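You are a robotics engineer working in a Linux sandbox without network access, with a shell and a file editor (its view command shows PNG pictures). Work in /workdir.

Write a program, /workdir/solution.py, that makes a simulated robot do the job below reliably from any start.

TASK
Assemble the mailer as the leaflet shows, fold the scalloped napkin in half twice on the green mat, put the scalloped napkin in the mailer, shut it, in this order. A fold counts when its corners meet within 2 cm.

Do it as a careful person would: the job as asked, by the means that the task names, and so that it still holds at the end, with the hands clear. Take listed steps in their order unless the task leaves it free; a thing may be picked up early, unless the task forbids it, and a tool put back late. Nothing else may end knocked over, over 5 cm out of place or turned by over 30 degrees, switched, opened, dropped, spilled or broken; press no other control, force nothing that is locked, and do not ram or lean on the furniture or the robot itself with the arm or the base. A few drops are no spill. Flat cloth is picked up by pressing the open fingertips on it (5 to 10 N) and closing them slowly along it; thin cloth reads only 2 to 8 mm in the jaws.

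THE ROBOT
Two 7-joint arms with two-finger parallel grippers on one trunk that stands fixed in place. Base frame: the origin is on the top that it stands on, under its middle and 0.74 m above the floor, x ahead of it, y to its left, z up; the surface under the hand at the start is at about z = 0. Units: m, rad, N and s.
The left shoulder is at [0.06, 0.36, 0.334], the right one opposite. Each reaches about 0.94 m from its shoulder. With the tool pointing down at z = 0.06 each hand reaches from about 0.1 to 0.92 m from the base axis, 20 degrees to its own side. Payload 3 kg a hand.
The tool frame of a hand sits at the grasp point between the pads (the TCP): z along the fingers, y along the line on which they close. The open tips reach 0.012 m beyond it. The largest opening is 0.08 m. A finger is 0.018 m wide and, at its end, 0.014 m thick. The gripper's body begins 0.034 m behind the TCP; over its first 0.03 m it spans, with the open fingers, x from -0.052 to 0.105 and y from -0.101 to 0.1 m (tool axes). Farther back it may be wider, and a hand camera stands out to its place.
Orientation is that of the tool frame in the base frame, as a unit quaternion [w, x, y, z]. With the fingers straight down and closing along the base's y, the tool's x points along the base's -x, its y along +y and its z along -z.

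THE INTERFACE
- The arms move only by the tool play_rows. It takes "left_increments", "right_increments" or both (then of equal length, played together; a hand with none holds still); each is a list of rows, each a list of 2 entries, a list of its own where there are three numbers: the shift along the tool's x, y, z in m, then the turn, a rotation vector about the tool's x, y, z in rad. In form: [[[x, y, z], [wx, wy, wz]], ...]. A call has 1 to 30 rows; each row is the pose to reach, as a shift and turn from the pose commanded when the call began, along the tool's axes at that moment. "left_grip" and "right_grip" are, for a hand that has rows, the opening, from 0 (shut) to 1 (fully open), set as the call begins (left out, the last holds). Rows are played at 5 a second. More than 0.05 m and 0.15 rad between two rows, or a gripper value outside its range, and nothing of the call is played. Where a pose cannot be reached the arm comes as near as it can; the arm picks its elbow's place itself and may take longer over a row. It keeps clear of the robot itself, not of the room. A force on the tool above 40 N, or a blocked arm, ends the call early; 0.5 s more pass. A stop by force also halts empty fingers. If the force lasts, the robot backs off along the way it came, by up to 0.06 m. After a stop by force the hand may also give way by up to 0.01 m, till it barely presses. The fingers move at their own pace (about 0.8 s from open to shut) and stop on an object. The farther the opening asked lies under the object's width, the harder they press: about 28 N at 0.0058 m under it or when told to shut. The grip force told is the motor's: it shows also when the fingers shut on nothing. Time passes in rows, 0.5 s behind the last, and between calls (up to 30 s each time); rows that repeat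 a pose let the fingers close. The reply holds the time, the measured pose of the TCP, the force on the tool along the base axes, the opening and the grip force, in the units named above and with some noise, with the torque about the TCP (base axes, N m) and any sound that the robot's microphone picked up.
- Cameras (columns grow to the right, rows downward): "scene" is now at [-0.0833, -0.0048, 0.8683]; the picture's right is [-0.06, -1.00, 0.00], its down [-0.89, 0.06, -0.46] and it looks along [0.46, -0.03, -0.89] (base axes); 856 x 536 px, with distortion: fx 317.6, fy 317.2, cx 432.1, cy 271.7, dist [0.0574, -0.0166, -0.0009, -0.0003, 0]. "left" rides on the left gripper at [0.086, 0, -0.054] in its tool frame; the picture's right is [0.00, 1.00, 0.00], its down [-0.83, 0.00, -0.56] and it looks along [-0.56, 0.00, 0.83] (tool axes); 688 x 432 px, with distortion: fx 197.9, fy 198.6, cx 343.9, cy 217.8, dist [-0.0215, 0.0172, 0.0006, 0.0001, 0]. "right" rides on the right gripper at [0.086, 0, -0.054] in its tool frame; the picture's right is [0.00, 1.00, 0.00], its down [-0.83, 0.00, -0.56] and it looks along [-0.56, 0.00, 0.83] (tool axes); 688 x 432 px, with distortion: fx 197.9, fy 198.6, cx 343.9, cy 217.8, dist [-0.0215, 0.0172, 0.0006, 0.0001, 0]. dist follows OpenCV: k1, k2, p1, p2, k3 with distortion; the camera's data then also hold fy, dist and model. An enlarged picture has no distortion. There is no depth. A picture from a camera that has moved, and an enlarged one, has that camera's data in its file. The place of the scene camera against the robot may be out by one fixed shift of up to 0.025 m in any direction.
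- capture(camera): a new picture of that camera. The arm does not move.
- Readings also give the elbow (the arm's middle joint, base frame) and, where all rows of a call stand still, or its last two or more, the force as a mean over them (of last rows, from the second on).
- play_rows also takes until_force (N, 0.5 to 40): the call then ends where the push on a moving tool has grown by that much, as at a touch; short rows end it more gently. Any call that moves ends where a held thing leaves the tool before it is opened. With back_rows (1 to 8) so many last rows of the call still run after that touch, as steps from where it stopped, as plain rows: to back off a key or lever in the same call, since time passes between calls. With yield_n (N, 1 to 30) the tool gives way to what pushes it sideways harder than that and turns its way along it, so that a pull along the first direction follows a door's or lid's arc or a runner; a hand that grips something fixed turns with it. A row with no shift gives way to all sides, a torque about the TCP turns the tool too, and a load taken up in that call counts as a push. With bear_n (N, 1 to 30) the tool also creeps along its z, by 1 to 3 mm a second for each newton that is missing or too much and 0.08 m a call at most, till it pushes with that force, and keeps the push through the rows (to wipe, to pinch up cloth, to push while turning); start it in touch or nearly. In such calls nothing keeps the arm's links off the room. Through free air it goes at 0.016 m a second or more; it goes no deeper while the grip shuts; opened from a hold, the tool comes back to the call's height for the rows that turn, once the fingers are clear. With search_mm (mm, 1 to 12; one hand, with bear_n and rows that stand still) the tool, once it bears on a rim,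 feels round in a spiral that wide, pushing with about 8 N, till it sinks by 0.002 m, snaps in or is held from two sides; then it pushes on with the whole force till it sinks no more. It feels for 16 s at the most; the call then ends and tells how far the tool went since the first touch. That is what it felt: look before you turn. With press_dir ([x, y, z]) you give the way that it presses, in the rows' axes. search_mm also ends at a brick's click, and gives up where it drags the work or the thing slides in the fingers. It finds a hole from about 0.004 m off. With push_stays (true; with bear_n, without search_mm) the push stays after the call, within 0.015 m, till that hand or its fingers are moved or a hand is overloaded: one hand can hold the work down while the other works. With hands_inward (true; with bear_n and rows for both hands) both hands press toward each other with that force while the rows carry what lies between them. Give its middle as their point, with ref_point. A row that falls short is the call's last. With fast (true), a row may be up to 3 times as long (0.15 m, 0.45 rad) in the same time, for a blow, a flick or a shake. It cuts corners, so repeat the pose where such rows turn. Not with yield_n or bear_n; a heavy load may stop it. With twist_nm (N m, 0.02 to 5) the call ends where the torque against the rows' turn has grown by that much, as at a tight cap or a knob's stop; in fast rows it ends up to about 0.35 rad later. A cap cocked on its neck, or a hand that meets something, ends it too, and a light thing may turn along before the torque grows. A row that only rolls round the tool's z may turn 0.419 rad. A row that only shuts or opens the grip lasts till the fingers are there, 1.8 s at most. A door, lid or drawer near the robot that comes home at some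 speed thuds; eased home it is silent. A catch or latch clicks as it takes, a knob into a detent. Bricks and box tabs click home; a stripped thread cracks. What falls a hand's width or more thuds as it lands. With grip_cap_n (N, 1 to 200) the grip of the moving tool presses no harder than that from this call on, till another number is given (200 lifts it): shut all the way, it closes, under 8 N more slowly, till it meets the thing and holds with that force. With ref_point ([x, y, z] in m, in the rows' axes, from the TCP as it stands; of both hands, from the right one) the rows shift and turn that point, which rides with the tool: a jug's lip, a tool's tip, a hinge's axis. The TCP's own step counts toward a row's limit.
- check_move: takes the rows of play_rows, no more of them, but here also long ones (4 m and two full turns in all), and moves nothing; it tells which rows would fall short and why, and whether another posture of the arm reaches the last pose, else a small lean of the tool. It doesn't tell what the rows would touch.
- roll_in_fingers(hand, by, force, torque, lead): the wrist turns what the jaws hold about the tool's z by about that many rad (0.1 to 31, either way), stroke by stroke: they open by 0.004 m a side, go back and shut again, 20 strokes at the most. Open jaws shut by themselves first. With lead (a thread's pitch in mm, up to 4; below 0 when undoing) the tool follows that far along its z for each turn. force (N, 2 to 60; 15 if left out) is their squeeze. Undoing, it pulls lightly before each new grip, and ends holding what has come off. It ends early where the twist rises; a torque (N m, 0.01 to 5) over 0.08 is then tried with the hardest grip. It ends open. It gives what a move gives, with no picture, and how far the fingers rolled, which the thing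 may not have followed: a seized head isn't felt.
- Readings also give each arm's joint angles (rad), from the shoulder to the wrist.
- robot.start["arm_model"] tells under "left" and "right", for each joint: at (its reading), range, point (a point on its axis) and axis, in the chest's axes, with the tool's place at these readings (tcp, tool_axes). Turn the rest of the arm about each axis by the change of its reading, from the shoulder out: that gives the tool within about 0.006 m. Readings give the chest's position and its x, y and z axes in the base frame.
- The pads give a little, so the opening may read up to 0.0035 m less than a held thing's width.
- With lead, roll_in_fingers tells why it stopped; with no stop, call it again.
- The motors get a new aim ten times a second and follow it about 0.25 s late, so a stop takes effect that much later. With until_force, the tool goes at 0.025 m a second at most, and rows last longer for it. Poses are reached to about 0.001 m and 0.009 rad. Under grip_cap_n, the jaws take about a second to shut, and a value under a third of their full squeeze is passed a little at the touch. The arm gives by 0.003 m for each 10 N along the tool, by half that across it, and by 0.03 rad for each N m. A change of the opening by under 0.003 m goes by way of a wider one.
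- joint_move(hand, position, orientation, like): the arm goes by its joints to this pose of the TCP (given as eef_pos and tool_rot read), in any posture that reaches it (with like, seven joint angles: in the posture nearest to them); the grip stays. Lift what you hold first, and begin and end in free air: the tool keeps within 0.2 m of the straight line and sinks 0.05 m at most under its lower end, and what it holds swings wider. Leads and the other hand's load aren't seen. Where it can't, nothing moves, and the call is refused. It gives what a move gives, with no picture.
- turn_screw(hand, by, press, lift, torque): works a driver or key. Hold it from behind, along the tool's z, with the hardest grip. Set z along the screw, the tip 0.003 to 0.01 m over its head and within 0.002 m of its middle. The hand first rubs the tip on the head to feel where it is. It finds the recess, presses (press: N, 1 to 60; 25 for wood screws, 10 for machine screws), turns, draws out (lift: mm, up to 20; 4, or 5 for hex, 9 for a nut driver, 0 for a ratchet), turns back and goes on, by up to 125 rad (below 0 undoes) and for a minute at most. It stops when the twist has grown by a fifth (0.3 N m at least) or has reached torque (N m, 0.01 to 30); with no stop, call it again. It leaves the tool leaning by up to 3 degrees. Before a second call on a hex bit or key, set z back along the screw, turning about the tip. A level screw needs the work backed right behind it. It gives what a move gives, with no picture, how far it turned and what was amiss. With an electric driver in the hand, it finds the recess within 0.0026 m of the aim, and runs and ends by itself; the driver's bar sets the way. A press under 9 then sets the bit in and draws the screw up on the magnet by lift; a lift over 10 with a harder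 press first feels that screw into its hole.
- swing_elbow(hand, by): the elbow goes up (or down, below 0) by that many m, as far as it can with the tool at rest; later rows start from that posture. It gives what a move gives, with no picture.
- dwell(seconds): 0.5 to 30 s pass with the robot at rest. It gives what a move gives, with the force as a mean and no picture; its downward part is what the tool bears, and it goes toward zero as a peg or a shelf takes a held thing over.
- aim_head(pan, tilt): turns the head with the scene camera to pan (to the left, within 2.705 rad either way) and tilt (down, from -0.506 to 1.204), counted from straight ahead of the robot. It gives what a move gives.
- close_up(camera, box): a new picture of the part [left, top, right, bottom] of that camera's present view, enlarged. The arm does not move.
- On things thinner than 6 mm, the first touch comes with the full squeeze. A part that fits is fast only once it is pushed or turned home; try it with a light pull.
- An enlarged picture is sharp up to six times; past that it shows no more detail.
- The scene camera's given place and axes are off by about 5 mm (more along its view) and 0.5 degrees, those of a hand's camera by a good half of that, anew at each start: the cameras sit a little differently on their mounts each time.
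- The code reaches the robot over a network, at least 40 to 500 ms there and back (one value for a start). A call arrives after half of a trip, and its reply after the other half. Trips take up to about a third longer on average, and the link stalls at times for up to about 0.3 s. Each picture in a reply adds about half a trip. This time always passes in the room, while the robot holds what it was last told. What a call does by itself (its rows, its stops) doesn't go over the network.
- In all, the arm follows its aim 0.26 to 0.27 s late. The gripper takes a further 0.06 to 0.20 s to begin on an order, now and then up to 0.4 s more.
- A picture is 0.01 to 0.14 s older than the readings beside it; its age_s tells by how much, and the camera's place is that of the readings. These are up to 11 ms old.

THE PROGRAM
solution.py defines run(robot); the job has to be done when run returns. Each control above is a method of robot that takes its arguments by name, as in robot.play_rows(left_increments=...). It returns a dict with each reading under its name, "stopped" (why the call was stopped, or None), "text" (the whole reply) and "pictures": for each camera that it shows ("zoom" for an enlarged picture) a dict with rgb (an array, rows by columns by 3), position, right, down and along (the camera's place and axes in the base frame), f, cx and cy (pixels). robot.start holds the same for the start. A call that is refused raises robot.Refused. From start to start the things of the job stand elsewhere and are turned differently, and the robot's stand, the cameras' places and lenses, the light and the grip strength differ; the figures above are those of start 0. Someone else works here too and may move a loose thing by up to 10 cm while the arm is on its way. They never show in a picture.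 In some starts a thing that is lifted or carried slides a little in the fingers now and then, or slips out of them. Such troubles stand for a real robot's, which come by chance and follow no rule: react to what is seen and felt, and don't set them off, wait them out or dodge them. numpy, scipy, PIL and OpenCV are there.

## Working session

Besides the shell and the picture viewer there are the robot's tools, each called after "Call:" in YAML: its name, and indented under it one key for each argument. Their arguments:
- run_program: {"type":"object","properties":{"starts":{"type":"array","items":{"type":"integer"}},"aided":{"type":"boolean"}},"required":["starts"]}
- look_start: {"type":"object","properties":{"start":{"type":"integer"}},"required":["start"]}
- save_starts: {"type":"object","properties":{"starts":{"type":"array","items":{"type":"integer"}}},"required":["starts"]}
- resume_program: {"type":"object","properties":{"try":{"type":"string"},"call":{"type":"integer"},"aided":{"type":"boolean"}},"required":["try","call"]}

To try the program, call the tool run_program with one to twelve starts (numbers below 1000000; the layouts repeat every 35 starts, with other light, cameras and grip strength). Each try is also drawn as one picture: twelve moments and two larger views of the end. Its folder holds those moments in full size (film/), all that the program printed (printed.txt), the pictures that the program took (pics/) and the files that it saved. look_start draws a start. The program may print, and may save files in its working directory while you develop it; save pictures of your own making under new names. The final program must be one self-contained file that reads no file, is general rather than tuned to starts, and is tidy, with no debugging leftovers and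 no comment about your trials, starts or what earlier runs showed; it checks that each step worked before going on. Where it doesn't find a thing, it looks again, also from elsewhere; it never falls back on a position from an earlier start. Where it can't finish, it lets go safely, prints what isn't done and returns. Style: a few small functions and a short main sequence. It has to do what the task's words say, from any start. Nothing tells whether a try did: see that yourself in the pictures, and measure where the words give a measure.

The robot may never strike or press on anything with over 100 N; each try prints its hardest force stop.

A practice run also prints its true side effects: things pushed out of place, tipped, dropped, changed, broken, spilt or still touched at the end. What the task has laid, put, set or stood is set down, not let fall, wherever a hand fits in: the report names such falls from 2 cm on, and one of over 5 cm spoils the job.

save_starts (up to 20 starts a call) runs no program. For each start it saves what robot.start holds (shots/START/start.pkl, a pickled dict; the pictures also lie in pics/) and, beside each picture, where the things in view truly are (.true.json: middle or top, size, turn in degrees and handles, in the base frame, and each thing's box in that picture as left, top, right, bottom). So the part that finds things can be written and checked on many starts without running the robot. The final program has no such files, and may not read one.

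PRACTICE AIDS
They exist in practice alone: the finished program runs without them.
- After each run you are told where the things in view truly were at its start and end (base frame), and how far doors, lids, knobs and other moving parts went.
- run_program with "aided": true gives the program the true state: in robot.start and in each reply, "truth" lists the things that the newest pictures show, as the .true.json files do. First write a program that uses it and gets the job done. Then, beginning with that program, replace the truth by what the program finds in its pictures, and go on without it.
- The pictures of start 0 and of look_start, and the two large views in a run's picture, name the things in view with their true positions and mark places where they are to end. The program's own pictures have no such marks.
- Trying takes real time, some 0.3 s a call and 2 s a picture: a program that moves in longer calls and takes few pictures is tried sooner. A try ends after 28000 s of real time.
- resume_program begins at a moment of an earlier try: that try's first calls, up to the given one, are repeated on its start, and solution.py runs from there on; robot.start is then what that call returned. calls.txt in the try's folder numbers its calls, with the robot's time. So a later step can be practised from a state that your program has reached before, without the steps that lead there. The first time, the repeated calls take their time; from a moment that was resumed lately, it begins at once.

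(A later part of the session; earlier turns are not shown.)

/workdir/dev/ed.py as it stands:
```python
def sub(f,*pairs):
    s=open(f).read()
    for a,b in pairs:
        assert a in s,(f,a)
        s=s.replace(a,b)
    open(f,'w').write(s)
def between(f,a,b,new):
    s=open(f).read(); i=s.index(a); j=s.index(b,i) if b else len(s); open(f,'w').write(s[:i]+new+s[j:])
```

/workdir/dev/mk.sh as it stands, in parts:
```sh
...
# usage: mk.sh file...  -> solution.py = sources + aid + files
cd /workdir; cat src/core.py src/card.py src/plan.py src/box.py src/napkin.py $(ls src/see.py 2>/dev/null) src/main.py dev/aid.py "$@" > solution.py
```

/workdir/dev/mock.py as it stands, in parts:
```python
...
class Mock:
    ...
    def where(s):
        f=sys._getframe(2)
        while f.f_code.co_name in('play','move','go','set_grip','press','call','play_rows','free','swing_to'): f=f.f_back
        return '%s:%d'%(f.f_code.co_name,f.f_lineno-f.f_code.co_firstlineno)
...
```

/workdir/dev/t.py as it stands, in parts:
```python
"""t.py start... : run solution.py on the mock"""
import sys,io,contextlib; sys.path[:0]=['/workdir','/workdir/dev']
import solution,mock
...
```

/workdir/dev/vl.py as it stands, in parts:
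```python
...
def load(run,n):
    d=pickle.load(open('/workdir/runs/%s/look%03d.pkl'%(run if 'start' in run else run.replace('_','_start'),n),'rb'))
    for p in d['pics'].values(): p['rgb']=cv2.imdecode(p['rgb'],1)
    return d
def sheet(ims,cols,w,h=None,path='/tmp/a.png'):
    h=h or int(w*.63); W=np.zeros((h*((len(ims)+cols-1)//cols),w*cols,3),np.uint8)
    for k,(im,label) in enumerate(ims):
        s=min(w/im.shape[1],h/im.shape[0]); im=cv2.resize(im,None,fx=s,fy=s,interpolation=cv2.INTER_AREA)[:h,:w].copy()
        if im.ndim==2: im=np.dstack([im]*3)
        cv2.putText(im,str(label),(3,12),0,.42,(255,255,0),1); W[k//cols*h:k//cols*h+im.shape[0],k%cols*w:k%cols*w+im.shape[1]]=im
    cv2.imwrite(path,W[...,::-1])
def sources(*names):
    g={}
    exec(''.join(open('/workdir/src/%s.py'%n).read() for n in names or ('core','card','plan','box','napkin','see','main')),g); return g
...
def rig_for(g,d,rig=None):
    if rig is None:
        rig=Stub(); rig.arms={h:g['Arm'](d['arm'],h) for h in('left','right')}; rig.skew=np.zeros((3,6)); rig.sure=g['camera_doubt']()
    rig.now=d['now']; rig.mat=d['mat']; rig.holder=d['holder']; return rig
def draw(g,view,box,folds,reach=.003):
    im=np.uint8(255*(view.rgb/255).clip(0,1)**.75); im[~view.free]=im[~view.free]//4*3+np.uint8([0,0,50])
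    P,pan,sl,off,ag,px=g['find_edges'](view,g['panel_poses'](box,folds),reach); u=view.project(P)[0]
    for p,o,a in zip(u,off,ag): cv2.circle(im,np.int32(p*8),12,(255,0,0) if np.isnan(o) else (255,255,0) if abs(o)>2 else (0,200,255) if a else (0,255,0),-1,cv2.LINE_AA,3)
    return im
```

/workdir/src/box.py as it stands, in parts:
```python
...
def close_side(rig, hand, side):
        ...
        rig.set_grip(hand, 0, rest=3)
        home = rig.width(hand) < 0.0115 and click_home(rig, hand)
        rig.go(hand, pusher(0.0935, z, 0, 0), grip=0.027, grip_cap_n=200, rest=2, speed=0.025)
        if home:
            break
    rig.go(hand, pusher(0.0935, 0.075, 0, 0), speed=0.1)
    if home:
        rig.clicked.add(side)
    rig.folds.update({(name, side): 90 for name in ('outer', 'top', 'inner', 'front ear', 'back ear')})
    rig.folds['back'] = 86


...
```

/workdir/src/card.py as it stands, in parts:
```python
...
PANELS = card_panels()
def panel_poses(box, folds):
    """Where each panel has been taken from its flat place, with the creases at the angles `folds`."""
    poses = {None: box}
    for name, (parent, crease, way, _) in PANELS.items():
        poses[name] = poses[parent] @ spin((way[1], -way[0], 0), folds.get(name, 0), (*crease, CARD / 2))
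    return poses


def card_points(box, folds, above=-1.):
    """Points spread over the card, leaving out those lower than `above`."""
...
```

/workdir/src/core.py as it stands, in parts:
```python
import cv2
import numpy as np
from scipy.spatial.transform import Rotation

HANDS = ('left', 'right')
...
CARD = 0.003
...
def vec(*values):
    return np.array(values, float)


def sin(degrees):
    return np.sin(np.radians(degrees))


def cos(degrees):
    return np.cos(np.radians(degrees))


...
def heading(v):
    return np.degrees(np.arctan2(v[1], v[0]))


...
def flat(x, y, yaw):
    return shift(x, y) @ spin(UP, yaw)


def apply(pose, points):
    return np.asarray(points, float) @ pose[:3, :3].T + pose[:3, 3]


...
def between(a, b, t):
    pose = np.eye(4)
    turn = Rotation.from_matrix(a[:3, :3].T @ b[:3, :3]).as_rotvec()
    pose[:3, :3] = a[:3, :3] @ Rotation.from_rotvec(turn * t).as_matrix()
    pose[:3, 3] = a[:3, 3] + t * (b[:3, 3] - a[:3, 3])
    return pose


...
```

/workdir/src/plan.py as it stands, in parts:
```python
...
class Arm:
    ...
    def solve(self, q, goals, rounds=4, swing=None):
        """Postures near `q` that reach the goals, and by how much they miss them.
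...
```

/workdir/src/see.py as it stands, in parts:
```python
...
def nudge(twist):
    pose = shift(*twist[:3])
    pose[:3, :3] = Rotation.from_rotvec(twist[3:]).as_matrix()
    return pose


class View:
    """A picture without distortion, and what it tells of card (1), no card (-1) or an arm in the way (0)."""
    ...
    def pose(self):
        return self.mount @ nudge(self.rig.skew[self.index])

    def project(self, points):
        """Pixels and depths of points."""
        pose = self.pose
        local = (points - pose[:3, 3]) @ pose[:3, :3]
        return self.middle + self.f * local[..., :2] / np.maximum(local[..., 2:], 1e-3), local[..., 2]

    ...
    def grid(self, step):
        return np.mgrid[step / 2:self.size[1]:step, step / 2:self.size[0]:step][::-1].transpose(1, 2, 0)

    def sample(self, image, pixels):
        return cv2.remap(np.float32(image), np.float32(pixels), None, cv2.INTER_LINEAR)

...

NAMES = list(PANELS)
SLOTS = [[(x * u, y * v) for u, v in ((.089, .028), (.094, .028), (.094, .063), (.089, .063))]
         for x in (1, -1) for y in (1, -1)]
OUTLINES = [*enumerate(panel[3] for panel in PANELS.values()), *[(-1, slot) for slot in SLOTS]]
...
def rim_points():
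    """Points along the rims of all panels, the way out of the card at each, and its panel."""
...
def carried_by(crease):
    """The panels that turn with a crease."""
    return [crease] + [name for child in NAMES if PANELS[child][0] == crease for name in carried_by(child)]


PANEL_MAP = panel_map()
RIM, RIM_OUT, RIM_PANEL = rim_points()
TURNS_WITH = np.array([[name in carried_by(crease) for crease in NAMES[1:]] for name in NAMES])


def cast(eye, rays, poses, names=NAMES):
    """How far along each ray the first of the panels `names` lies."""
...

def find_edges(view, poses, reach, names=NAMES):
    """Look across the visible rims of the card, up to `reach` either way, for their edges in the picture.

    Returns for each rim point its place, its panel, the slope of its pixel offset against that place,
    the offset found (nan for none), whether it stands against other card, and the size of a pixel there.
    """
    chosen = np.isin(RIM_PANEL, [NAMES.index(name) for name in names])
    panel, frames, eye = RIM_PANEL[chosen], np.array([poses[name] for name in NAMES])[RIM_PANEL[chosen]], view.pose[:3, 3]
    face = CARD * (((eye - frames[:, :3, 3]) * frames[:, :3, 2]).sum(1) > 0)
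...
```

View /tmp/a.png

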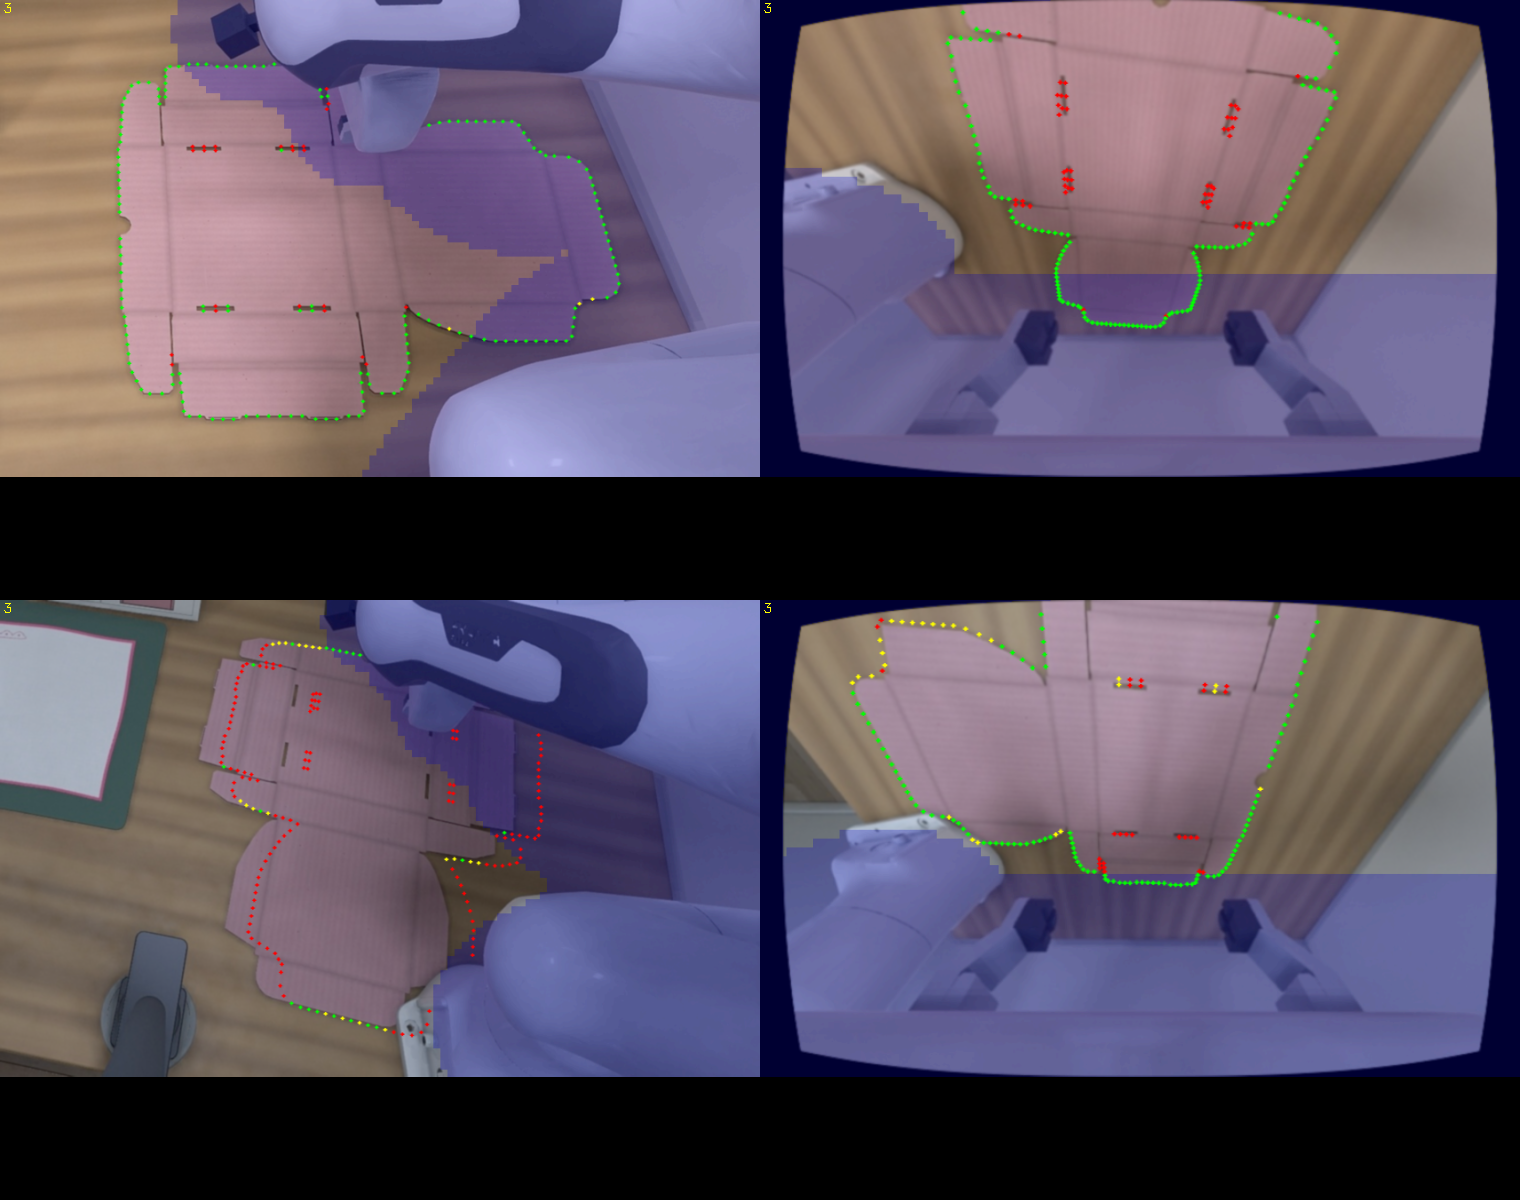

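```bash
cd /workdir; python3 - <<'E'
import sys; sys.path.insert(0,'dev')
from ed import *
between('src/see.py','def find_edges',None,'''def visible_rim(view, poses, names):
    """Rim points of the panels `names` that stand out in a view.

    Returns their places, panels, pixels, outward normals in the picture, the size of a pixel there,
    and whether they stand against other card.
    """
    chosen = np.isin(RIM_PANEL, [NAMES.index(name) for name in names])
    panel, eye = RIM_PANEL[chosen], view.pose[:3, 3]
    frames = np.array([poses[name] for name in NAMES])[panel, :3]
    face = CARD * (((eye - frames[..., 3]) * frames[..., 2]).sum(1) > 0)
    points = np.einsum('nij,nj->ni', frames, np.c_[RIM[chosen], face, np.ones(len(face))])
    pixels, depth = view.project(points)
    outward, onward = (view.project(points + 1e-4 * np.einsum('nij,nj->ni', frames[..., :2], way))[0] - pixels
                       for way in (RIM_OUT[chosen], RIM_OUT[chosen, ::-1] * (1, -1)))
    normal = onward[:, ::-1] * (1, -1) / (np.linalg.norm(onward, axis=1, keepdims=True) + 1e-12)
    normal *= np.sign((normal * outward).sum(1))[:, None]
    pixel = np.maximum(depth, 0.01) / view.f
    probe = np.maximum(3, 0.002 / pixel)[:, None] * normal
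    probes = np.concatenate([pixels + times * probe for times in (-1, 0, 1, 2)])
    inner, rim, near, far = cast(eye, view.rays(probes), poses).reshape(4, -1)
    good = ((depth > 0.03) & (rim > depth - 0.004) & (inner < 9) & (np.minimum(near, far) > depth + 0.012)
            & ((near < 9) == (far < 9)) & (abs(pixels - view.size / 2) < view.size / 2 - 12).all(1))
    return [some[good] for some in (points, panel, pixels, normal, pixel, near < 9)]


def edge_offsets(view, pixels, normal, step, against):
    """Pixels by which the edges lie beyond where they are expected: nan where none shows, inf where one may be hidden."""
    across = pixels[:, None] + (step[:, None] * np.arange(-9, 10))[..., None] * normal[:, None]
    card, pink, light, free = (view.sample(image, across) for image in (view.card, view.pink, view.light, view.free))
    inside, beyond = np.minimum(card[:, :-6], card[:, 1:-5]), np.maximum(card[:, 5:-1], card[:, 6:])
    linear = pink * np.exp(light)
    fading = (linear[:, 2:-4] - linear[:, 4:-2]) / (linear[:, 1:-5].clip(1) + 1)
    contrast = (3 * abs(light[:, 2:-4] - light[:, 4:-2]) + 1.5 * abs(fading)).clip(0, 1.5)
    strength = np.where(against[:, None], (inside > 0) * (free[:, 6:] + card[:, 6:] > 0.9) * (contrast + 0.15),
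                        np.minimum(inside, -beyond).clip(0, 0.6) + 0.5 * fading.clip(0, 1))
    best = np.argmax(strength - 0.02 * abs(np.arange(-6, 7)), 1)[:, None]
    window = np.take_along_axis(linear, best + np.arange(7), 1)
    share = (window[:, 1:6] - window[:, 6:]) / (window[:, :1] - window[:, 6:]).clip(1)
    offset = step * (best[:, 0] - 6 + ~against * (share.clip(-0.1, 1.1).sum(1) - 2.5))
    hidden = (card[:, 6:13] == 0).any(1) | ((free[:, 6:13] < 1) & (card[:, 6:13] > -0.5) & (card[:, 6:13] < 0.5)).any(1)
    return np.where(np.take_along_axis(strength, best, 1)[:, 0] > 0.6, offset, np.where(hidden, np.inf, np.nan))


def find_edges(view, poses, reach, names=NAMES):
    """Look across the rims of the card, up to `reach` either way, for their edges in a view.

    Returns the rim points, their panels, the direction in which each was sought, how far off it was found
    (nan if not at all), how exact that is, and whether it stands against other card.
    """
    points, panel, pixels, normal, pixel, against = visible_rim(view, poses, names)
    offset = edge_offsets(view, pixels, normal, np.maximum(1, reach / 6 / pixel), against) if len(pixel) else pixel
    way = np.c_[normal, -(normal * (pixels - view.middle)).sum(1) / view.f] @ view.pose[:3, :3].T
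    noise = np.hypot(0.5 * pixel, np.where(against, 0.0018, 0.0006))
    return [some[~np.isinf(offset)] for some in (points, panel, way, offset * pixel, noise, against)]


class Sighting:
    """The mailer's pose and creases, and the cameras' errors, brought to agree with the edges in some views."""

    def __init__(self, rig, views, box, folds, reaches=(0.008, 0.005, 0.003)):
        skew, angles = rig.skew, vec(*[folds[name] for name in NAMES[1:]])
        loose = np.r_[.02, .02, .0004, .004, .004, .1, np.where(abs(angles) < 4, 0.012, 0.08)]
        prior, state = block_diag(np.diag(loose ** -2), rig.sure), np.zeros(len(loose) + 18)
        self.box, self.folds = box, folds
        for reach in reaches:
            poses = panel_poses(self.box, self.folds)
            slopes, offset, noise, weight, panel, against = map(np.concatenate, zip(*[
                self.measure(view, poses, reach) for view in views]))
            change = np.zeros(len(state))
            for scale in np.linspace(reach / 0.001, 1.5, 4):
                misfit = (offset - slopes @ change) / noise
                trust = weight / noise ** 2 / (1 + (misfit / scale) ** 2) ** 2
                sure = prior + (slopes.T * trust) @ slopes
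                change = np.linalg.solve(sure, slopes.T @ (trust * offset) - prior @ state)
            state += change
            self.box, self.folds = box @ nudge(state[:6]), dict(zip(NAMES[1:], angles + np.degrees(state[6:-18])))
            self.skew = rig.skew = skew + state[-18:].reshape(3, 6)
        rig.skew, self.box = skew, flat(*self.box[:2, 3], heading(self.box[:, 0]))
        doubt, found = np.linalg.inv(sure), (weight > 0) & (abs(misfit) < 3)
        self.sure, spread = np.linalg.inv(doubt[-18:, -18:]), np.sqrt(np.diag(doubt))
        self.doubt = np.linalg.norm(spread[[0, 1, 5]] * (1, 1, 0.15))
        self.share = found[~against].sum() / ((~against).sum() + 3)
        self.found, self.missed = (dict(zip(NAMES[1:], TURNS_WITH[panel[some]].sum(0))) for some in (found, ~found))
        self.spread = dict(zip(NAMES[1:], np.degrees(spread[6:-18])))

    def measure(self, view, poses, reach):
        points, panel, way, offset, noise, against = find_edges(view, poses, reach)
        pivots = np.array([apply(poses[name], (*PANELS[name][1], CARD / 2)) for name in NAMES[1:]])
        axes = np.array([poses[name][:3, :2] @ (PANELS[name][2][1], -PANELS[name][2][0]) for name in NAMES[1:]])

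        def rigid(pose):
            return np.c_[way @ pose[:3, :3], np.cross(points - pose[:3, 3], way) @ pose[:3, :3]]
        turning = np.einsum('nki,ni->nk', np.cross(axes, points[:, None] - pivots), way) * TURNS_WITH[panel]
        slopes = np.c_[rigid(self.box), turning, -np.kron(np.eye(3)[view.index], rigid(view.pose))]
        found = np.isfinite(offset)
        return slopes, np.nan_to_num(offset), noise, found / (2 + found.sum() / 40), panel, against


def search_place(views, box, folds, far, turn):
    """The place within `far` and `turn` of `box` at which the card covers most pink."""
    points, random = card_points(np.eye(4), folds), np.random.default_rng(0)
    points = points[::2]
    best, size = vec(*box[:2, 3], heading(box[:, 0])), vec(far, far, turn)
    count = int(np.clip(far ** 2 * turn * 1500, 300, 12000))
    while size[0] > 0.003:
        x, y, yaw = (best + size * np.r_[np.zeros((1, 3)), random.uniform(-1, 1, (count, 3))]).T[..., None]
        placed = np.stack(np.broadcast_arrays(x + cos(yaw) * points[:, 0] - sin(yaw) * points[:, 1],
                                              y + sin(yaw) * points[:, 0] + cos(yaw) * points[:, 1], points[:, 2]), -1)
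        cover = sum(view.sample(view.card, view.project(placed)[0].clip(-9, 9999)).sum(1) for view in views)
        best = np.c_[x, y, yaw][np.argmax(cover)]
        size, count = np.minimum(size / 2, (0.04, 0.04, 12)), 300
    return flat(*best)


def search_crease(views, box, folds, crease):
    """The angle of one crease that accounts best for the pink areas and the edges in the views."""
    moving = carried_by(crease)
    angles = np.r_[folds[crease], np.arange(0, 112, 3)]
    options = [panel_poses(box, {**folds, crease: angle}) for angle in angles]
    score = -0.01 * abs(angles - folds[crease])
    for view in views:
        eye, pixels = view.pose[:3, 3], view.grid(6)
        card, rays = view.sample(view.card, pixels).ravel(), view.rays(pixels.reshape(-1, 2))
        open_ = (card != 0) & np.isinf(cast(eye, rays, options[0], [name for name in NAMES if name not in moving]))
        for i, poses in enumerate(options):
            depth = cast(eye, rays[open_], poses, moving)
            score[i] += 1e4 * (card[open_] * (6 * np.nan_to_num(depth, posinf=0) / view.f) ** 2).sum()
            offset = find_edges(view, poses, 0.003, moving)[3]
            score[i] += 0.3 * np.where(np.isnan(offset), -0.5, 1 - (offset / 0.006) ** 2).clip(-0.5).sum()
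    return angles[np.argmax(score)]


def sight(rig, views):
    """Find the mailer in the views, ever farther from where and how it is expected."""
    sightings = []
    for far, turn in ((0, 0), (0.02, 6), (0.12, 25), (0.25, 180)):
        seen = Sighting(rig, views, search_place(views, rig.box, rig.folds, far, turn), dict(rig.folds))
        for crease in NAMES[1:]:
            if seen.missed[crease] > 2 + 0.5 * seen.found[crease] and seen.found['front'] + seen.found['back'] + 1 and seen.share > 0.25:
                angle = search_crease(views, seen.box, seen.folds, crease)
                if abs(angle - seen.folds[crease]) > 2:
                    seen = Sighting(rig, views, seen.box, {**seen.folds, crease: angle})
        sightings.append(seen)
        if seen.share > 0.8:
            break
    return max(sightings, key=lambda seen: seen.share)
''')
sub('src/core.py',("import numpy as np\n","import numpy as np\nfrom scipy.linalg import block_diag\n"))
sub('dev/vl.py',("P,pan,sl,off,ag,px=g['find_edges'](view,g['panel_poses'](box,folds),reach); u=view.project(P)[0]","P,pan,sl,off,noise,ag=g['find_edges'](view,g['panel_poses'](box,folds),reach); u=view.project(P)[0]; off=off/noise"))
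E
cat > dev/ve.py <<'E'
"""vision evaluation on saved looks: ve.py run...  [-v] [-d n,n]"""
import sys,time; sys.path.insert(0,'/workdir/dev')
from vl import *
g=sources(); globals().update(g); np.set_printoptions(precision=1,suppress=True,linewidth=200)
def short(k): return k[0].upper() if isinstance(k,str) else 'rl'[k[1]<0]+k[0][0]
args=sys.argv[1:]; show=[int(x) for x in args[args.index('-d')+1].split(',')] if '-d' in args else []; ims=[]
for run in [a for a in args if '_' in a]:
    rig=None; E=[]; T=0
    for n in range(1,len(glob.glob('/workdir/runs/%s/look*.pkl'%run.replace('_','_start')))+1):
        d=load(run,n); rig=rig_for(g,d,rig); t=time.time(); views=[View(rig,c,p) for c,p in d['pics'].items()]
        box,fo=d['truth']; rig.box,rig.folds=d['guess']; rig.packed=False
        if n==1:
            b=search_place(views[:1],box,rig.folds,.04,4); rig.skew[0,:3]=(box-b)[:3,3]@views[0].pose[:3,:3]
        s=sight(rig,views); T+=time.time()-t
        if rig.folds['back']<10 and s.share>.8: rig.skew,rig.sure=s.skew,s.sure
        e=np.linalg.inv(box)@s.box; bad={short(k):(round(v),round(s.folds[k]),int(s.found[k]),int(s.missed[k])) for k,v in fo.items() if abs(s.folds[k]-v)>(5 if k[0] not in('top','inner') else 30)}
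        E.append((*e[:2,3]*1000,heading(e[:,0])))
        if '-v' in args or n>5 and(bad or np.hypot(*E[-1][:2])>2 or abs(E[-1][2])>1 or s.share<.8 or s.doubt>.0015):
            print(n,d['where'][:5],d['step'][:10],e[:2,3]*1000,'%.1f'%E[-1][2],'doubt %.1f share %.2f'%(1000*s.doubt,s.share),str(bad).replace(' ','').replace("'",''))
        if n in show: rig.skew,k=s.skew,rig.skew; ims+=[(draw(g,v,s.box,s.folds),n) for v in views]; rig.skew=k
    E=np.array(E[5:]); print('==',run,'rms',np.sqrt((E**2).mean(0)),'median',np.median(abs(E),0),'%.2fs/look'%(T/n))
if ims: sheet(ims,3,620,460)
E
python3 dev/ve.py 062_12 062_8 062_22 062_24
```

```text
25 achie fold_ears [-1.2 -0.1] 0.1 doubt 0.6 share 0.85 {rf:(84,75,12,5)}
31 move_ fold_wing [ 0. -0.] 0.0 doubt 1.0 share 0.70 {F:(85,76,44,23),ro:(90,78,63,32)}
32 achie fold_wing [0.8 0.3] -0.0 doubt 0.9 share 0.86 {lf:(90,79,6,7)}
34 appro fold_wing [0.5 0.2] 0.1 doubt 0.7 share 0.91 {lf:(90,83,3,1),li:(100,53,28,15)}
35 achie fold_wing [-0.2 -0.4] -0.3 doubt 0.7 share 0.89 {rf:(90,80,8,3),rb:(90,83,8,4),ro:(90,82,75,16)}
36 achie fold_tuck [-0.1 -1. ] 0.1 doubt 0.8 share 0.85 {T:(56,61,36,9)}
37 appro pack [0.1 0. ] 0.1 doubt 0.7 share 0.79 {lw:(60,77,12,17)}
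38 move_ pack [ 1.4 -1.3] 0.2 doubt 0.8 share 0.89 {ro:(90,83,112,16)}
39 fold_ pack [ 1.1 -1.6] 0.5 doubt 1.0 share 0.94 {ro:(90,83,148,8)}
40 fold_ pack [1.  0.2] -0.3 doubt 0.9 share 0.87 {rf:(90,105,3,5),rb:(90,102,0,0),ri:(100,7,26,29),lf:(90,83,9,5)}
41 appro shut_lid [ 1.3 -0.3] -0.0 doubt 0.8 share 0.88 {lo:(90,83,98,13)}
42 move_ shut_lid [-0.2  0.4] -0.2 doubt 0.8 share 0.83 {rf:(90,83,13,5),rt:(79,19,48,18),ri:(100,11,40,18),lf:(90,80,7,4)}
43 appro shut_lid [0.6 0.7] -0.5 doubt 0.7 share 0.83 {lo:(90,83,131,15)}
46 run pack [0.4 1. ] -0.4 doubt 0.7 share 0.82 {L:(90,84,141,29),rf:(90,85,10,4)}
== 062_12 rms [0.6 0.6 0.2] median [0.4 0.3 0.1] 0.31s/look
9 achie raise_fron [-1.3  0. ] -0.1 doubt 0.5 share 0.78 {}
11 move_ raise_back [-0.1  2. ] -0.3 doubt 0.6 share 0.92 {}
14 move_ crease_bac [-0.   2.2] 0.2 doubt 0.5 share 0.84 {}
18 appro fold_ears [-1.2  1.1] -0.2 doubt 0.7 share 0.74 {}
19 move_ fold_ears [0.9 0.6] -0.1 doubt 0.7 share 0.83 {lf:(0,97,6,9)}
20 achie fold_ears [0.9 2.3] -0.5 doubt 0.7 share 0.80 {}
21 move_ fold_ears [-0.2  2.9] -0.9 doubt 0.7 share 0.79 {}
22 achie fold_ears [0.2 1.3] -0.1 doubt 0.6 share 0.79 {}
26 move_ close_side [0.3 0.5] -0.2 doubt 0.7 share 0.84 {rb:(84,78,4,3)}
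27 achie close_side [-0.3  1.4] -0.3 doubt 0.8 share 0.75 {lo:(90,84,42,9)}
28 move_ close_side [1.3 0.9] -0.8 doubt 0.9 share 0.80 {rb:(84,77,9,1),lo:(90,81,96,20)}
29 appro close_side [0.9 1.5] -0.7 doubt 0.7 share 0.83 {lf:(90,84,11,5),lw:(1,14,4,11)}
30 achie close_side [1.  0.6] -0.1 doubt 0.8 share 0.73 {lf:(90,81,5,6)}
31 move_ fold_wing [2.3 1.6] 0.1 doubt 0.8 share 0.76 {rt:(79,23,69,38)}
32 achie fold_wing [1.4 0.1] -0.1 doubt 0.8 share 0.82 {F:(85,91,42,21)}
33 appro fold_wing [ 1.3 -3.3] -0.7 doubt 1.1 share 0.83 {rf:(90,67,6,1),ro:(90,84,48,0),lb:(90,67,8,13),lo:(90,81,96,25)}
34 move_ fold_wing [-1.6 -0.2] 0.6 doubt 0.9 share 0.70 {rf:(90,100,20,2),ro:(90,82,107,11)}
35 appro fold_wing [-0.8  0.8] 0.3 doubt 0.7 share 0.73 {lf:(90,83,4,6)}
36 achie fold_wing [-1.7  1.6] 0.3 doubt 0.7 share 0.80 {}
37 move_ fold_tuck [-2.3  1.3] 0.2 doubt 0.8 share 0.84 {lt:(79,33,60,20),li:(100,62,50,19)}
38 achie fold_tuck [-1.6  3.4] -0.3 doubt 1.0 share 0.77 {T:(56,64,53,5),li:(100,65,37,35)}
39 appro pack [-0.1  0.9] 0.1 doubt 0.8 share 0.79 {T:(56,62,37,3),lw:(59,66,6,4)}
40 move_ pack [1.6 0.1] 0.3 doubt 0.9 share 0.76 {ro:(90,83,133,12),lf:(90,80,5,6)}
41 fold_ pack [ 1.4 -0.5] -0.2 doubt 0.9 share 0.88 {ro:(90,82,154,9)}
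42 fold_ pack [0.6 2.2] -0.5 doubt 0.8 share 0.84 {rf:(90,105,11,9),rb:(90,101,9,1)}
43 appro shut_lid [0.8 0.8] -0.4 doubt 0.7 share 0.83 {lf:(90,84,9,5)}
44 move_ shut_lid [2.7 0.4] 0.1 doubt 0.8 share 0.89 {lo:(90,84,56,2)}
45 appro shut_lid [2.3 1.9] -0.2 doubt 0.8 share 0.86 {lf:(90,96,3,0),li:(100,21,24,38)}
46 shut_ shut_lid [2.  1.5] 0.0 doubt 0.7 share 0.91 {rw:(87,81,10,16)}
47 achie shut_lid [-0.2  4.5] -0.3 doubt 1.5 share 0.77 {F:(85,35,5,16),L:(87,81,46,15),rf:(90,116,3,8)}
48 run pack [2.1 2.9] -0.4 doubt 1.0 share 0.84 {rw:(88,63,9,3)}
== 062_8 rms [1.2 1.6 0.4] median [0.9 1.  0.2] 0.89s/look
6 appro raise_fron [-2.4 -0.3] 0.1 doubt 0.6 share 0.89 {}
16 achie raise_back [-0.7  0.8] -0.2 doubt 0.5 share 0.80 {}
17 appro crease_bac [-0.7 -2.1] -0.2 doubt 0.7 share 0.84 {}
21 appro fold_ears [ 0.8 -1.1] 0.3 doubt 0.9 share 0.80 {}
23 appro fold_ears [-0.2 -0.5] -0.3 doubt 1.0 share 0.78 {}
26 appro fold_ears [-0.8 -0.8] -0.3 doubt 0.7 share 0.77 {}
27 achie fold_ears [0.2 0.3] -0.2 doubt 0.7 share 0.85 {lw:(0,9,0,0)}
29 achie close_side [-0.2  0.3] -0.4 doubt 0.9 share 0.70 {}
30 move_ close_side [-1.6  0.5] -0.8 doubt 0.9 share 0.72 {rf:(92,84,14,5),rb:(87,80,8,3),lf:(90,97,8,4)}
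32 achie close_side [-0.1  1.1] 0.2 doubt 0.8 share 0.83 {lf:(90,80,4,7)}
34 achie fold_wing [0.3 0.5] 0.1 doubt 0.9 share 0.89 {lf:(90,80,4,3)}
36 appro fold_wing [-0.4  0.9] 0.3 doubt 0.6 share 0.90 {li:(100,45,27,18)}
38 achie fold_tuck [-1.1 -0.3] 0.1 doubt 0.8 share 0.94 {T:(56,62,49,9)}
39 appro pack [-2.1  0. ] 0.5 doubt 0.7 share 0.82 {T:(56,61,36,11)}
42 fold_ pack [0.2 0.1] -0.3 doubt 0.8 share 0.89 {rf:(90,100,13,4),rb:(90,101,7,0)}
44 move_ shut_lid [1.2 1.6] -0.0 doubt 1.0 share 0.85 {lf:(90,105,3,4),lo:(90,84,49,11)}
47 achie shut_lid [2.5 1.5] -0.2 doubt 1.0 share 0.83 {L:(93,87,46,12)}
== 062_22 rms [1.  0.9 0.3] median [0.5 0.7 0.2] 0.35s/look
16 appro raise_back [0.7 0.6] -0.2 doubt 0.7 share 0.85 {F:(47,41,62,25)}
20 achie crease_bac [0.8 2.1] 0.0 doubt 0.8 share 0.78 {}
23 achie fold_ears [1.1 0.6] -0.4 doubt 0.7 share 0.72 {}
24 move_ fold_ears [ 0.6 -1. ] -0.4 doubt 0.9 share 0.83 {lf:(1,88,4,7)}
26 achie fold_ears [-0.7 -0. ] -0.6 doubt 0.6 share 0.74 {lf:(92,97,21,5)}
28 achie close_side [-33.2   5.1] -1.2 doubt 1.5 share 0.08 {F:(48,84,34,145),lo:(51,0,1,65),lt:(52,0,1,48)}
29 appro close_side [ 0.7 -1.1] -0.1 doubt 0.8 share 0.72 {}
30 achie close_side [0.5 0.7] -0.5 doubt 1.0 share 0.69 {li:(100,66,3,1)}
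31 move_ close_side [-0.4 -1.3] -0.5 doubt 0.9 share 0.82 {lo:(90,83,86,3)}
34 achie fold_wing [ 1.6 -2.4] -0.3 doubt 0.8 share 0.84 {lf:(90,82,5,2),lo:(90,84,55,4)}
35 appro fold_wing [ 0.8 -1.1] -0.4 doubt 0.8 share 0.88 {rb:(90,84,6,1),lo:(90,81,154,7)}
37 appro fold_wing [-1.2 -0.3] -0.2 doubt 0.7 share 0.84 {ro:(90,81,110,12)}
38 achie fold_wing [-1.8  0.2] -0.1 doubt 0.9 share 0.82 {rf:(90,80,5,8),rb:(90,82,10,3)}
39 achie fold_tuck [-1.7  1.3] -0.1 doubt 1.0 share 0.75 {rf:(90,96,1,4),lw:(59,53,10,0)}
41 move_ pack [ 1.6 -1.8] -0.1 doubt 1.2 share 0.83 {F:(85,90,50,18)}
45 move_ shut_lid [ 2.4 -1. ] -0.1 doubt 0.8 share 0.88 {}
46 appro shut_lid [0.5 0.7] -0.4 doubt 0.8 share 0.81 {lo:(90,82,134,21)}
47 shut_ shut_lid [0.2 0.1] -0.2 doubt 0.8 share 0.85 {rw:(87,80,12,13)}
48 achie shut_lid [ 1.8 -0. ] -0.4 doubt 1.2 share 0.73 {F:(85,37,23,17),T:(27,50,2,14),rf:(90,117,9,10)}
49 run pack [1.5 1.4] -0.2 doubt 0.9 share 0.79 {}
== 062_24 rms [5.1 1.2 0.3] median [0.8 0.7 0.2] 0.67s/look
```

```bash
cd /workdir; cat > /tmp/q.py <<'E'
import sys,time; sys.path.insert(0,'dev')
from vl import *
g=sources(); globals().update(g); np.set_printoptions(precision=1,suppress=True,linewidth=200)
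rig=None; run='062_12'
for n in range(1,16):
    d=load(run,n); rig=rig_for(g,d,rig); views=[View(rig,c,p) for c,p in d['pics'].items()]; box,fo=d['truth']; rig.box,rig.folds=d['guess']
    if n==1: b=search_place(views[:1],box,rig.folds,.04,4); rig.skew[0,:3]=(box-b)[:3,3]@views[0].pose[:3,:3]
    s=sight(rig,views)
    if s.share>.8: rig.skew,rig.sure=s.skew,s.sure
ims=[]
for n,c in((39,'scene'),(46,'scene'),(41,'left'),(34,'left')):
    d=load(run,n); rig=rig_for(g,d,rig); v=View(rig,c,d['pics'][c]); box,fo=d['truth']; poses=panel_poses(box,{**d['guess'][1],**fo})
    u=v.project(card_points(box,fo))[0]; lo=np.maximum(0,u.min(0)-12).astype(int); hi=np.minimum(v.size,u.max(0)+12).astype(int); k=760/max(hi-lo)
    im=np.uint8(255*(v.rgb/255).clip(0,1)**.7)[lo[1]:hi[1],lo[0]:hi[0]]; im=cv2.resize(im,None,fx=k,fy=k,interpolation=cv2.INTER_CUBIC)
    P,pan,sl,off,noise,ag=find_edges(v,poses,.003)
    for p,o,a in zip(v.project(P)[0],off/noise,ag): cv2.circle(im,np.int32((p-lo+.5)*k*8),12,(255,0,0) if np.isnan(o) else (255,255,0) if abs(o)>2 else (0,200,255) if a else (0,255,0),-1,cv2.LINE_AA,3)
    ims.append((im,n))
sheet(ims,2,760,700)
E
python3 /tmp/q.py
```

```text
(no output)
```

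View /tmp/a.png

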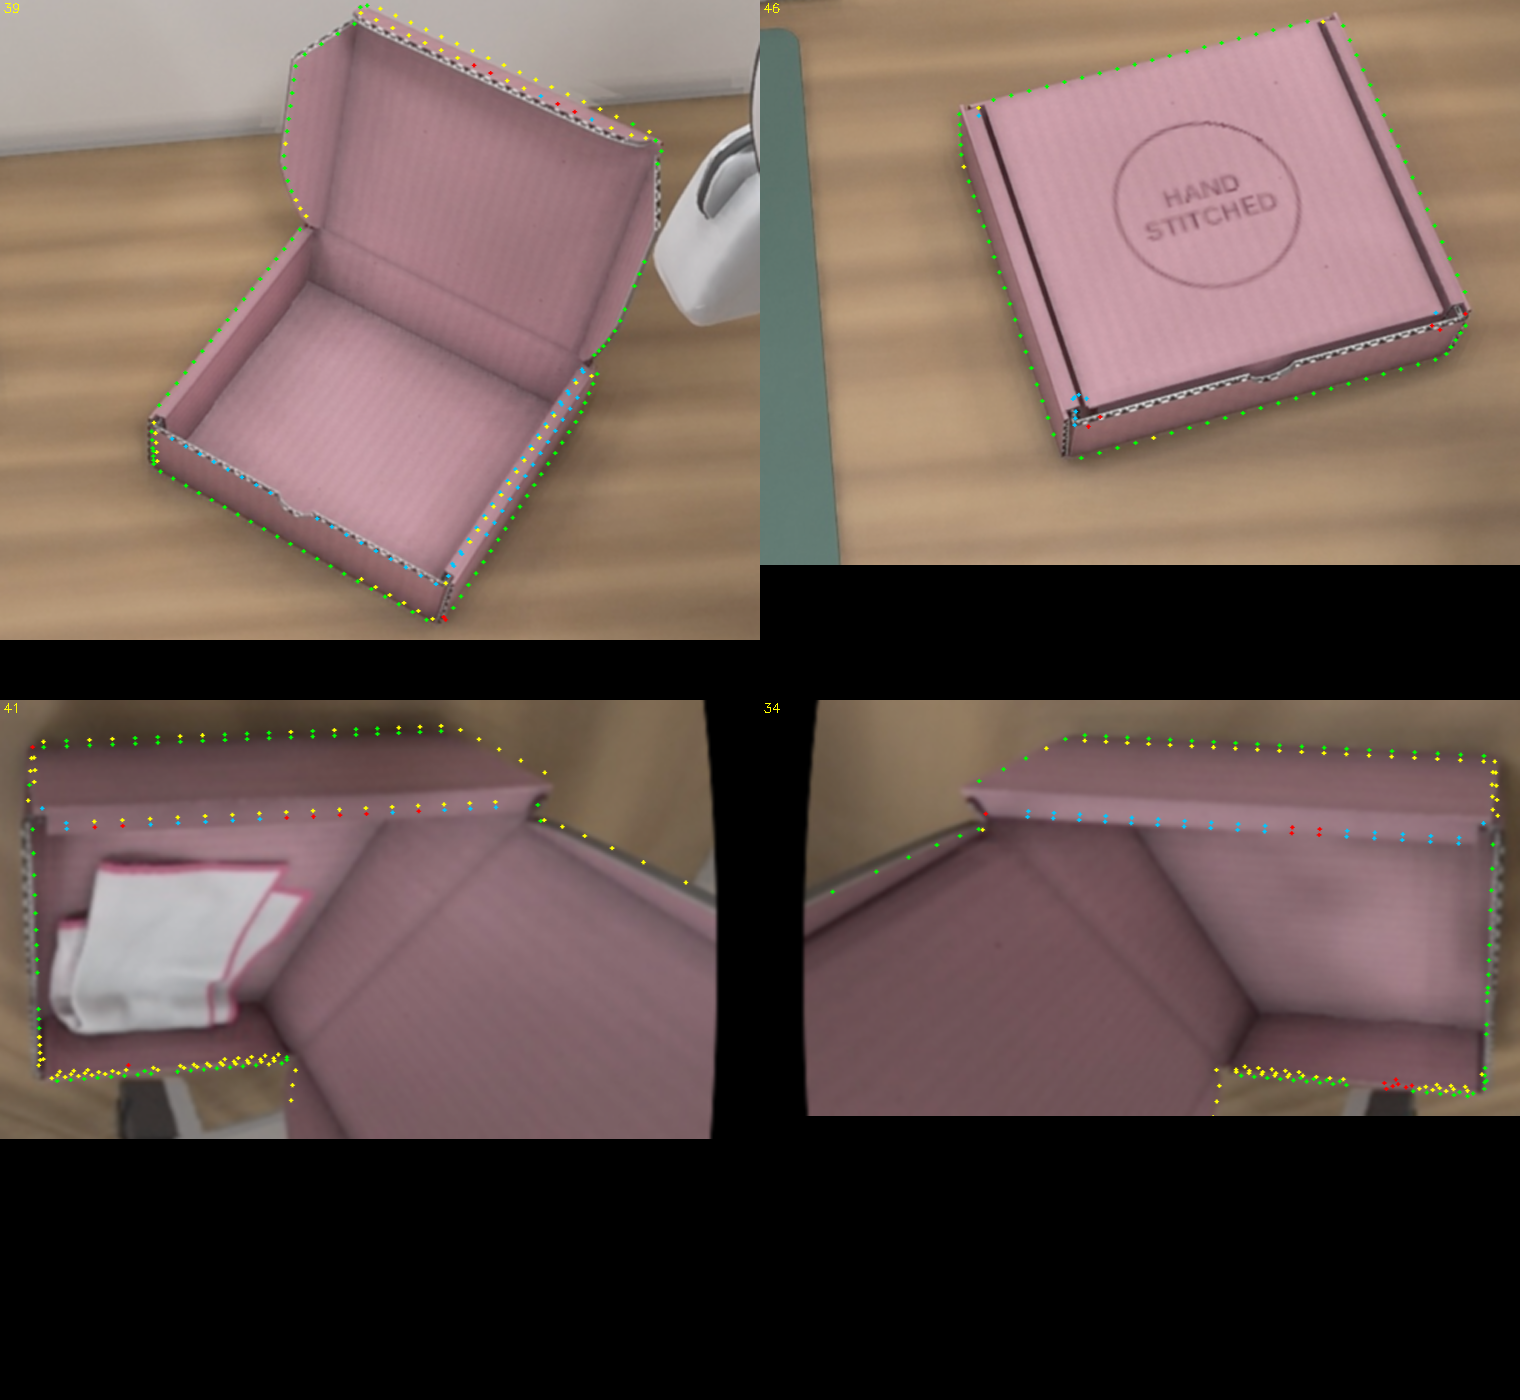

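```bash
cd /workdir; python3 - <<'E'
import sys; sys.path.insert(0,'dev')
from ed import *
sub('src/see.py',
("""RIM, RIM_OUT, RIM_PANEL = rim_points()
""","""RIM, RIM_OUT, RIM_PANEL = rim_points()
RIM_CREASE = PANEL_MAP[tuple(np.int32(1000 * RIM + 1.3 * RIM_OUT + (210.5, 145.5)).T[::-1])] >= 0
"""),
("""    face = CARD * (((eye - frames[..., 3]) * frames[..., 2]).sum(1) > 0)
""","""    face = CARD * np.where(RIM_CREASE[chosen], 0.5, ((eye - frames[..., 3]) * frames[..., 2]).sum(1) > 0)
"""),
("""    probe = np.maximum(3, 0.002 / pixel)[:, None] * normal
""","""    pixels += (RIM_CREASE[chosen] * BEND / pixel)[:, None] * normal
    probe = np.maximum(3, 0.003 / pixel)[:, None] * normal
"""),
("""NAMES = list(PANELS)
""","""NAMES = list(PANELS)
BEND = 0.0014         # radius of a crease
"""),
("""        loose = np.r_[.02, .02, .0004, .004, .004, .1, np.where(abs(angles) < 4, 0.012, 0.08)]
""","""        stiff = (abs(angles) < 4) | [locked(rig, name) for name in NAMES[1:]]
        loose = np.r_[.02, .02, .0004, .004, .004, .1, np.where(stiff, 0.012, 0.08)]
"""),
("""class Sighting:
""","""def locked(rig, crease):
    \"\"\"Whether side walls that have clicked home hold this crease.\"\"\"
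    if crease in ('front', 'back'):
        return len(rig.clicked) == 2
    return crease[1] in rig.clicked and crease[0] != 'wing'


class Sighting:
"""),
("""        self.spread = dict(zip(NAMES[1:], np.degrees(spread[6:-18])))
""","""        self.score = 2 * found.sum() - len(found)
"""))
between('src/see.py','def sight(',None,'''def sight(rig, views):
    """Find the mailer in the views, ever farther from where and how it is expected."""
    best = None
    for far, turn in ((0, 0), (0.02, 6), (0.05, 12), (0.12, 25), (0.25, 180)):
        folds = best.folds if best and far < 0.1 and best.share > 0.4 else rig.folds
        seen = Sighting(rig, views, search_place(views, rig.box, folds, far, turn), folds)
        for crease in NAMES[1:]:
            if seen.missed[crease] > 2 + 0.5 * seen.found[crease] and not locked(rig, crease) and (far or seen.share > 0.4):
                angle = search_crease(views, seen.box, seen.folds, crease)
                if abs(angle - seen.folds[crease]) > 2:
                    again = Sighting(rig, views, seen.box, {**seen.folds, crease: angle})
                    if again.score > seen.score + 4 and again.found[crease] > 0.7 * again.missed[crease]:
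                        seen = again
        best = seen if best is None or seen.score > best.score else best
        if best.share > 0.72:
            break
    return best
''')
sub('src/box.py',("""    rig.folds.update({(name, side): 90 for name in ('outer', 'top', 'inner', 'front ear', 'back ear')})
""","""    rig.folds.update({(name, side): angle for name, angle in (
        ('outer', 89.5), ('top', 79), ('inner', 100), ('front ear', 90), ('back ear', 90))})
"""))
sub('dev/ve.py',("rig.packed=False","rig.packed=False; rig.clicked={k for k in(1,-1) if fo.get(('inner',k),0)>95}; rig.folds.update({(a,k):v for k in rig.clicked for a,v in(('outer',89.5),('top',79),('inner',100))})"))
E
python3 dev/ve.py 062_12 062_8 062_22 062_24
```

```text
11 achie raise_fron [-0.4  0.1] -0.1 doubt 0.6 share 0.71 {}
23 move_ fold_ears [-0.1  0.5] -0.1 doubt 0.6 share 0.84 {lf:(0,57,7,2)}
25 achie fold_ears [-1.   0.5] 0.0 doubt 0.6 share 0.80 {rf:(84,76,11,6)}
46 run pack [0.3 0.9] -0.3 doubt 0.6 share 0.93 {L:(90,85,127,8)}
== 062_12 rms [0.7 0.6 0.2] median [0.3 0.5 0.1] 0.28s/look
9 achie raise_fron [-1.3 -0. ] -0.1 doubt 0.5 share 0.69 {}
14 move_ crease_bac [-0.2  3.1] -0.0 doubt 0.6 share 0.81 {}
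15 move_ crease_bac [-0.3  2.8] -0.0 doubt 0.5 share 0.84 {}
17 achie crease_bac [-0.5  0.9] 0.2 doubt 0.6 share 0.78 {}
18 appro fold_ears [-1.2  1.2] -0.2 doubt 0.7 share 0.72 {}
20 achie fold_ears [1.1 3.4] -0.8 doubt 0.6 share 0.81 {}
21 move_ fold_ears [0.6 2.2] -0.5 doubt 0.7 share 0.83 {}
25 achie fold_ears [-1.6  0.4] 0.1 doubt 0.6 share 0.85 {rf:(88,76,10,1),lf:(90,95,23,0)}
27 achie close_side [-1.6  1.5] 0.0 doubt 0.7 share 0.81 {}
31 move_ fold_wing [1.8 2. ] 0.2 doubt 0.7 share 0.81 {}
32 achie fold_wing [0.9 1.2] 0.0 doubt 0.7 share 0.77 {}
34 move_ fold_wing [-1.3  0.4] 0.3 doubt 0.7 share 0.79 {}
35 appro fold_wing [-0.9  0.7] 0.1 doubt 0.7 share 0.86 {lf:(90,83,11,8)}
36 achie fold_wing [-2.   1.4] 0.2 doubt 0.8 share 0.86 {}
37 move_ fold_tuck [-2.2  0.7] 0.0 doubt 0.7 share 0.91 {}
38 achie fold_tuck [-2.1  2. ] -0.2 doubt 0.7 share 0.94 {T:(56,62,44,0)}
39 appro pack [-0.4  0.8] -0.1 doubt 0.6 share 0.82 {lw:(59,66,23,2)}
42 fold_ pack [1.1 2.1] -0.4 doubt 0.6 share 0.92 {}
44 move_ shut_lid [2.2 1. ] 0.1 doubt 0.6 share 0.93 {}
45 appro shut_lid [1.9 2.1] -0.2 doubt 0.7 share 0.88 {}
46 shut_ shut_lid [ 1.5 -3.6] 0.0 doubt 0.8 share 0.82 {}
47 achie shut_lid [0.5 1.3] -0.4 doubt 1.1 share 0.77 {T:(25,90,1,2)}
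48 run pack [1.4 2.7] -0.5 doubt 0.9 share 0.88 {}
== 062_8 rms [1.2 1.5 0.3] median [1.1 1.  0.2] 0.32s/look
6 appro raise_fron [-2.3 -0.3] 0.1 doubt 0.7 share 0.89 {}
13 achie raise_fron [-1.7 -0.5] -0.1 doubt 0.6 share 0.77 {}
16 achie raise_back [-0.7  0.6] -0.2 doubt 0.5 share 0.76 {}
17 appro crease_bac [-0.6 -2.2] -0.2 doubt 0.7 share 0.82 {}
21 appro fold_ears [ 1.1 -1.1] 0.3 doubt 0.9 share 0.77 {}
23 appro fold_ears [-0.4  0.5] -0.4 doubt 1.1 share 0.79 {}
24 achie fold_ears [-1.5  1.7] -0.7 doubt 0.6 share 0.84 {}
27 achie fold_ears [0.4 0.7] -0.3 doubt 0.6 share 0.79 {}
29 achie close_side [0.8 0.3] -0.4 doubt 0.7 share 0.79 {}
32 achie close_side [-0.3  1.1] 0.1 doubt 0.7 share 0.80 {}
38 achie fold_tuck [-0.8 -0.1] 0.1 doubt 0.6 share 0.96 {T:(56,61,32,1)}
43 appro shut_lid [-0.5  0.8] -0.3 doubt 0.7 share 0.87 {rf:(90,96,16,0)}
47 achie shut_lid [0.1 1.3] 0.0 doubt 0.9 share 0.91 {L:(93,87,47,5)}
== 062_22 rms [0.9 0.9 0.3] median [0.6 0.7 0.2] 0.19s/look
11 achie raise_fron [1.2 0.6] -0.1 doubt 0.6 share 0.79 {}
15 achie raise_fron [0.9 0.7] -0.3 doubt 0.6 share 0.67 {}
16 appro raise_back [0.6 0.6] -0.3 doubt 0.7 share 0.83 {F:(47,41,62,25)}
17 achie raise_back [1.  1.3] -0.2 doubt 0.6 share 0.77 {}
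18 move_ crease_bac [1.4 0.4] -0.1 doubt 0.6 share 0.77 {}
19 appro crease_bac [1.5 0.1] -0.2 doubt 0.5 share 0.78 {}
20 achie crease_bac [0.8 2.3] -0.0 doubt 0.7 share 0.79 {}
21 appro fold_ears [0.7 0.2] -0.1 doubt 0.9 share 0.83 {F:(47,42,67,23)}
23 achie fold_ears [0.9 1.4] -0.7 doubt 0.7 share 0.75 {}
24 move_ fold_ears [ 0.6 -1.2] -0.3 doubt 0.8 share 0.79 {}
28 achie close_side [-25.6   6.5] -3.9 doubt 1.7 share 0.24 {F:(48,71,21,88),rb:(89,96,14,20),lf:(93,82,7,4),lb:(89,81,5,2),lo:(51,85,36,31),lt:(52,12,24,20)}
29 appro close_side [ 1.  -0.8] -0.2 doubt 0.7 share 0.73 {}
30 achie close_side [-0.6  0.3] -0.6 doubt 0.8 share 0.76 {}
33 achie close_side [1.4 0. ] -0.1 doubt 0.7 share 0.79 {}
39 achie fold_tuck [-2.4 -0.1] -0.7 doubt 0.7 share 0.83 {rw:(58,36,20,20)}
47 shut_ shut_lid [ 0.1 -2.6] -0.0 doubt 0.7 share 0.86 {}
48 achie shut_lid [1.1 1.4] -0.2 doubt 1.0 share 0.91 {T:(27,22,19,5)}
49 run pack [1.3 1.8] -0.2 doubt 0.8 share 0.83 {}
== 062_24 rms [4.  1.3 0.7] median [0.8 0.5 0.2] 0.63s/look
```

```bash
cd /workdir; python3 dev/ve.py 062_8 -d 14,20,46,47 >/dev/null
```

```text
(no output)
```

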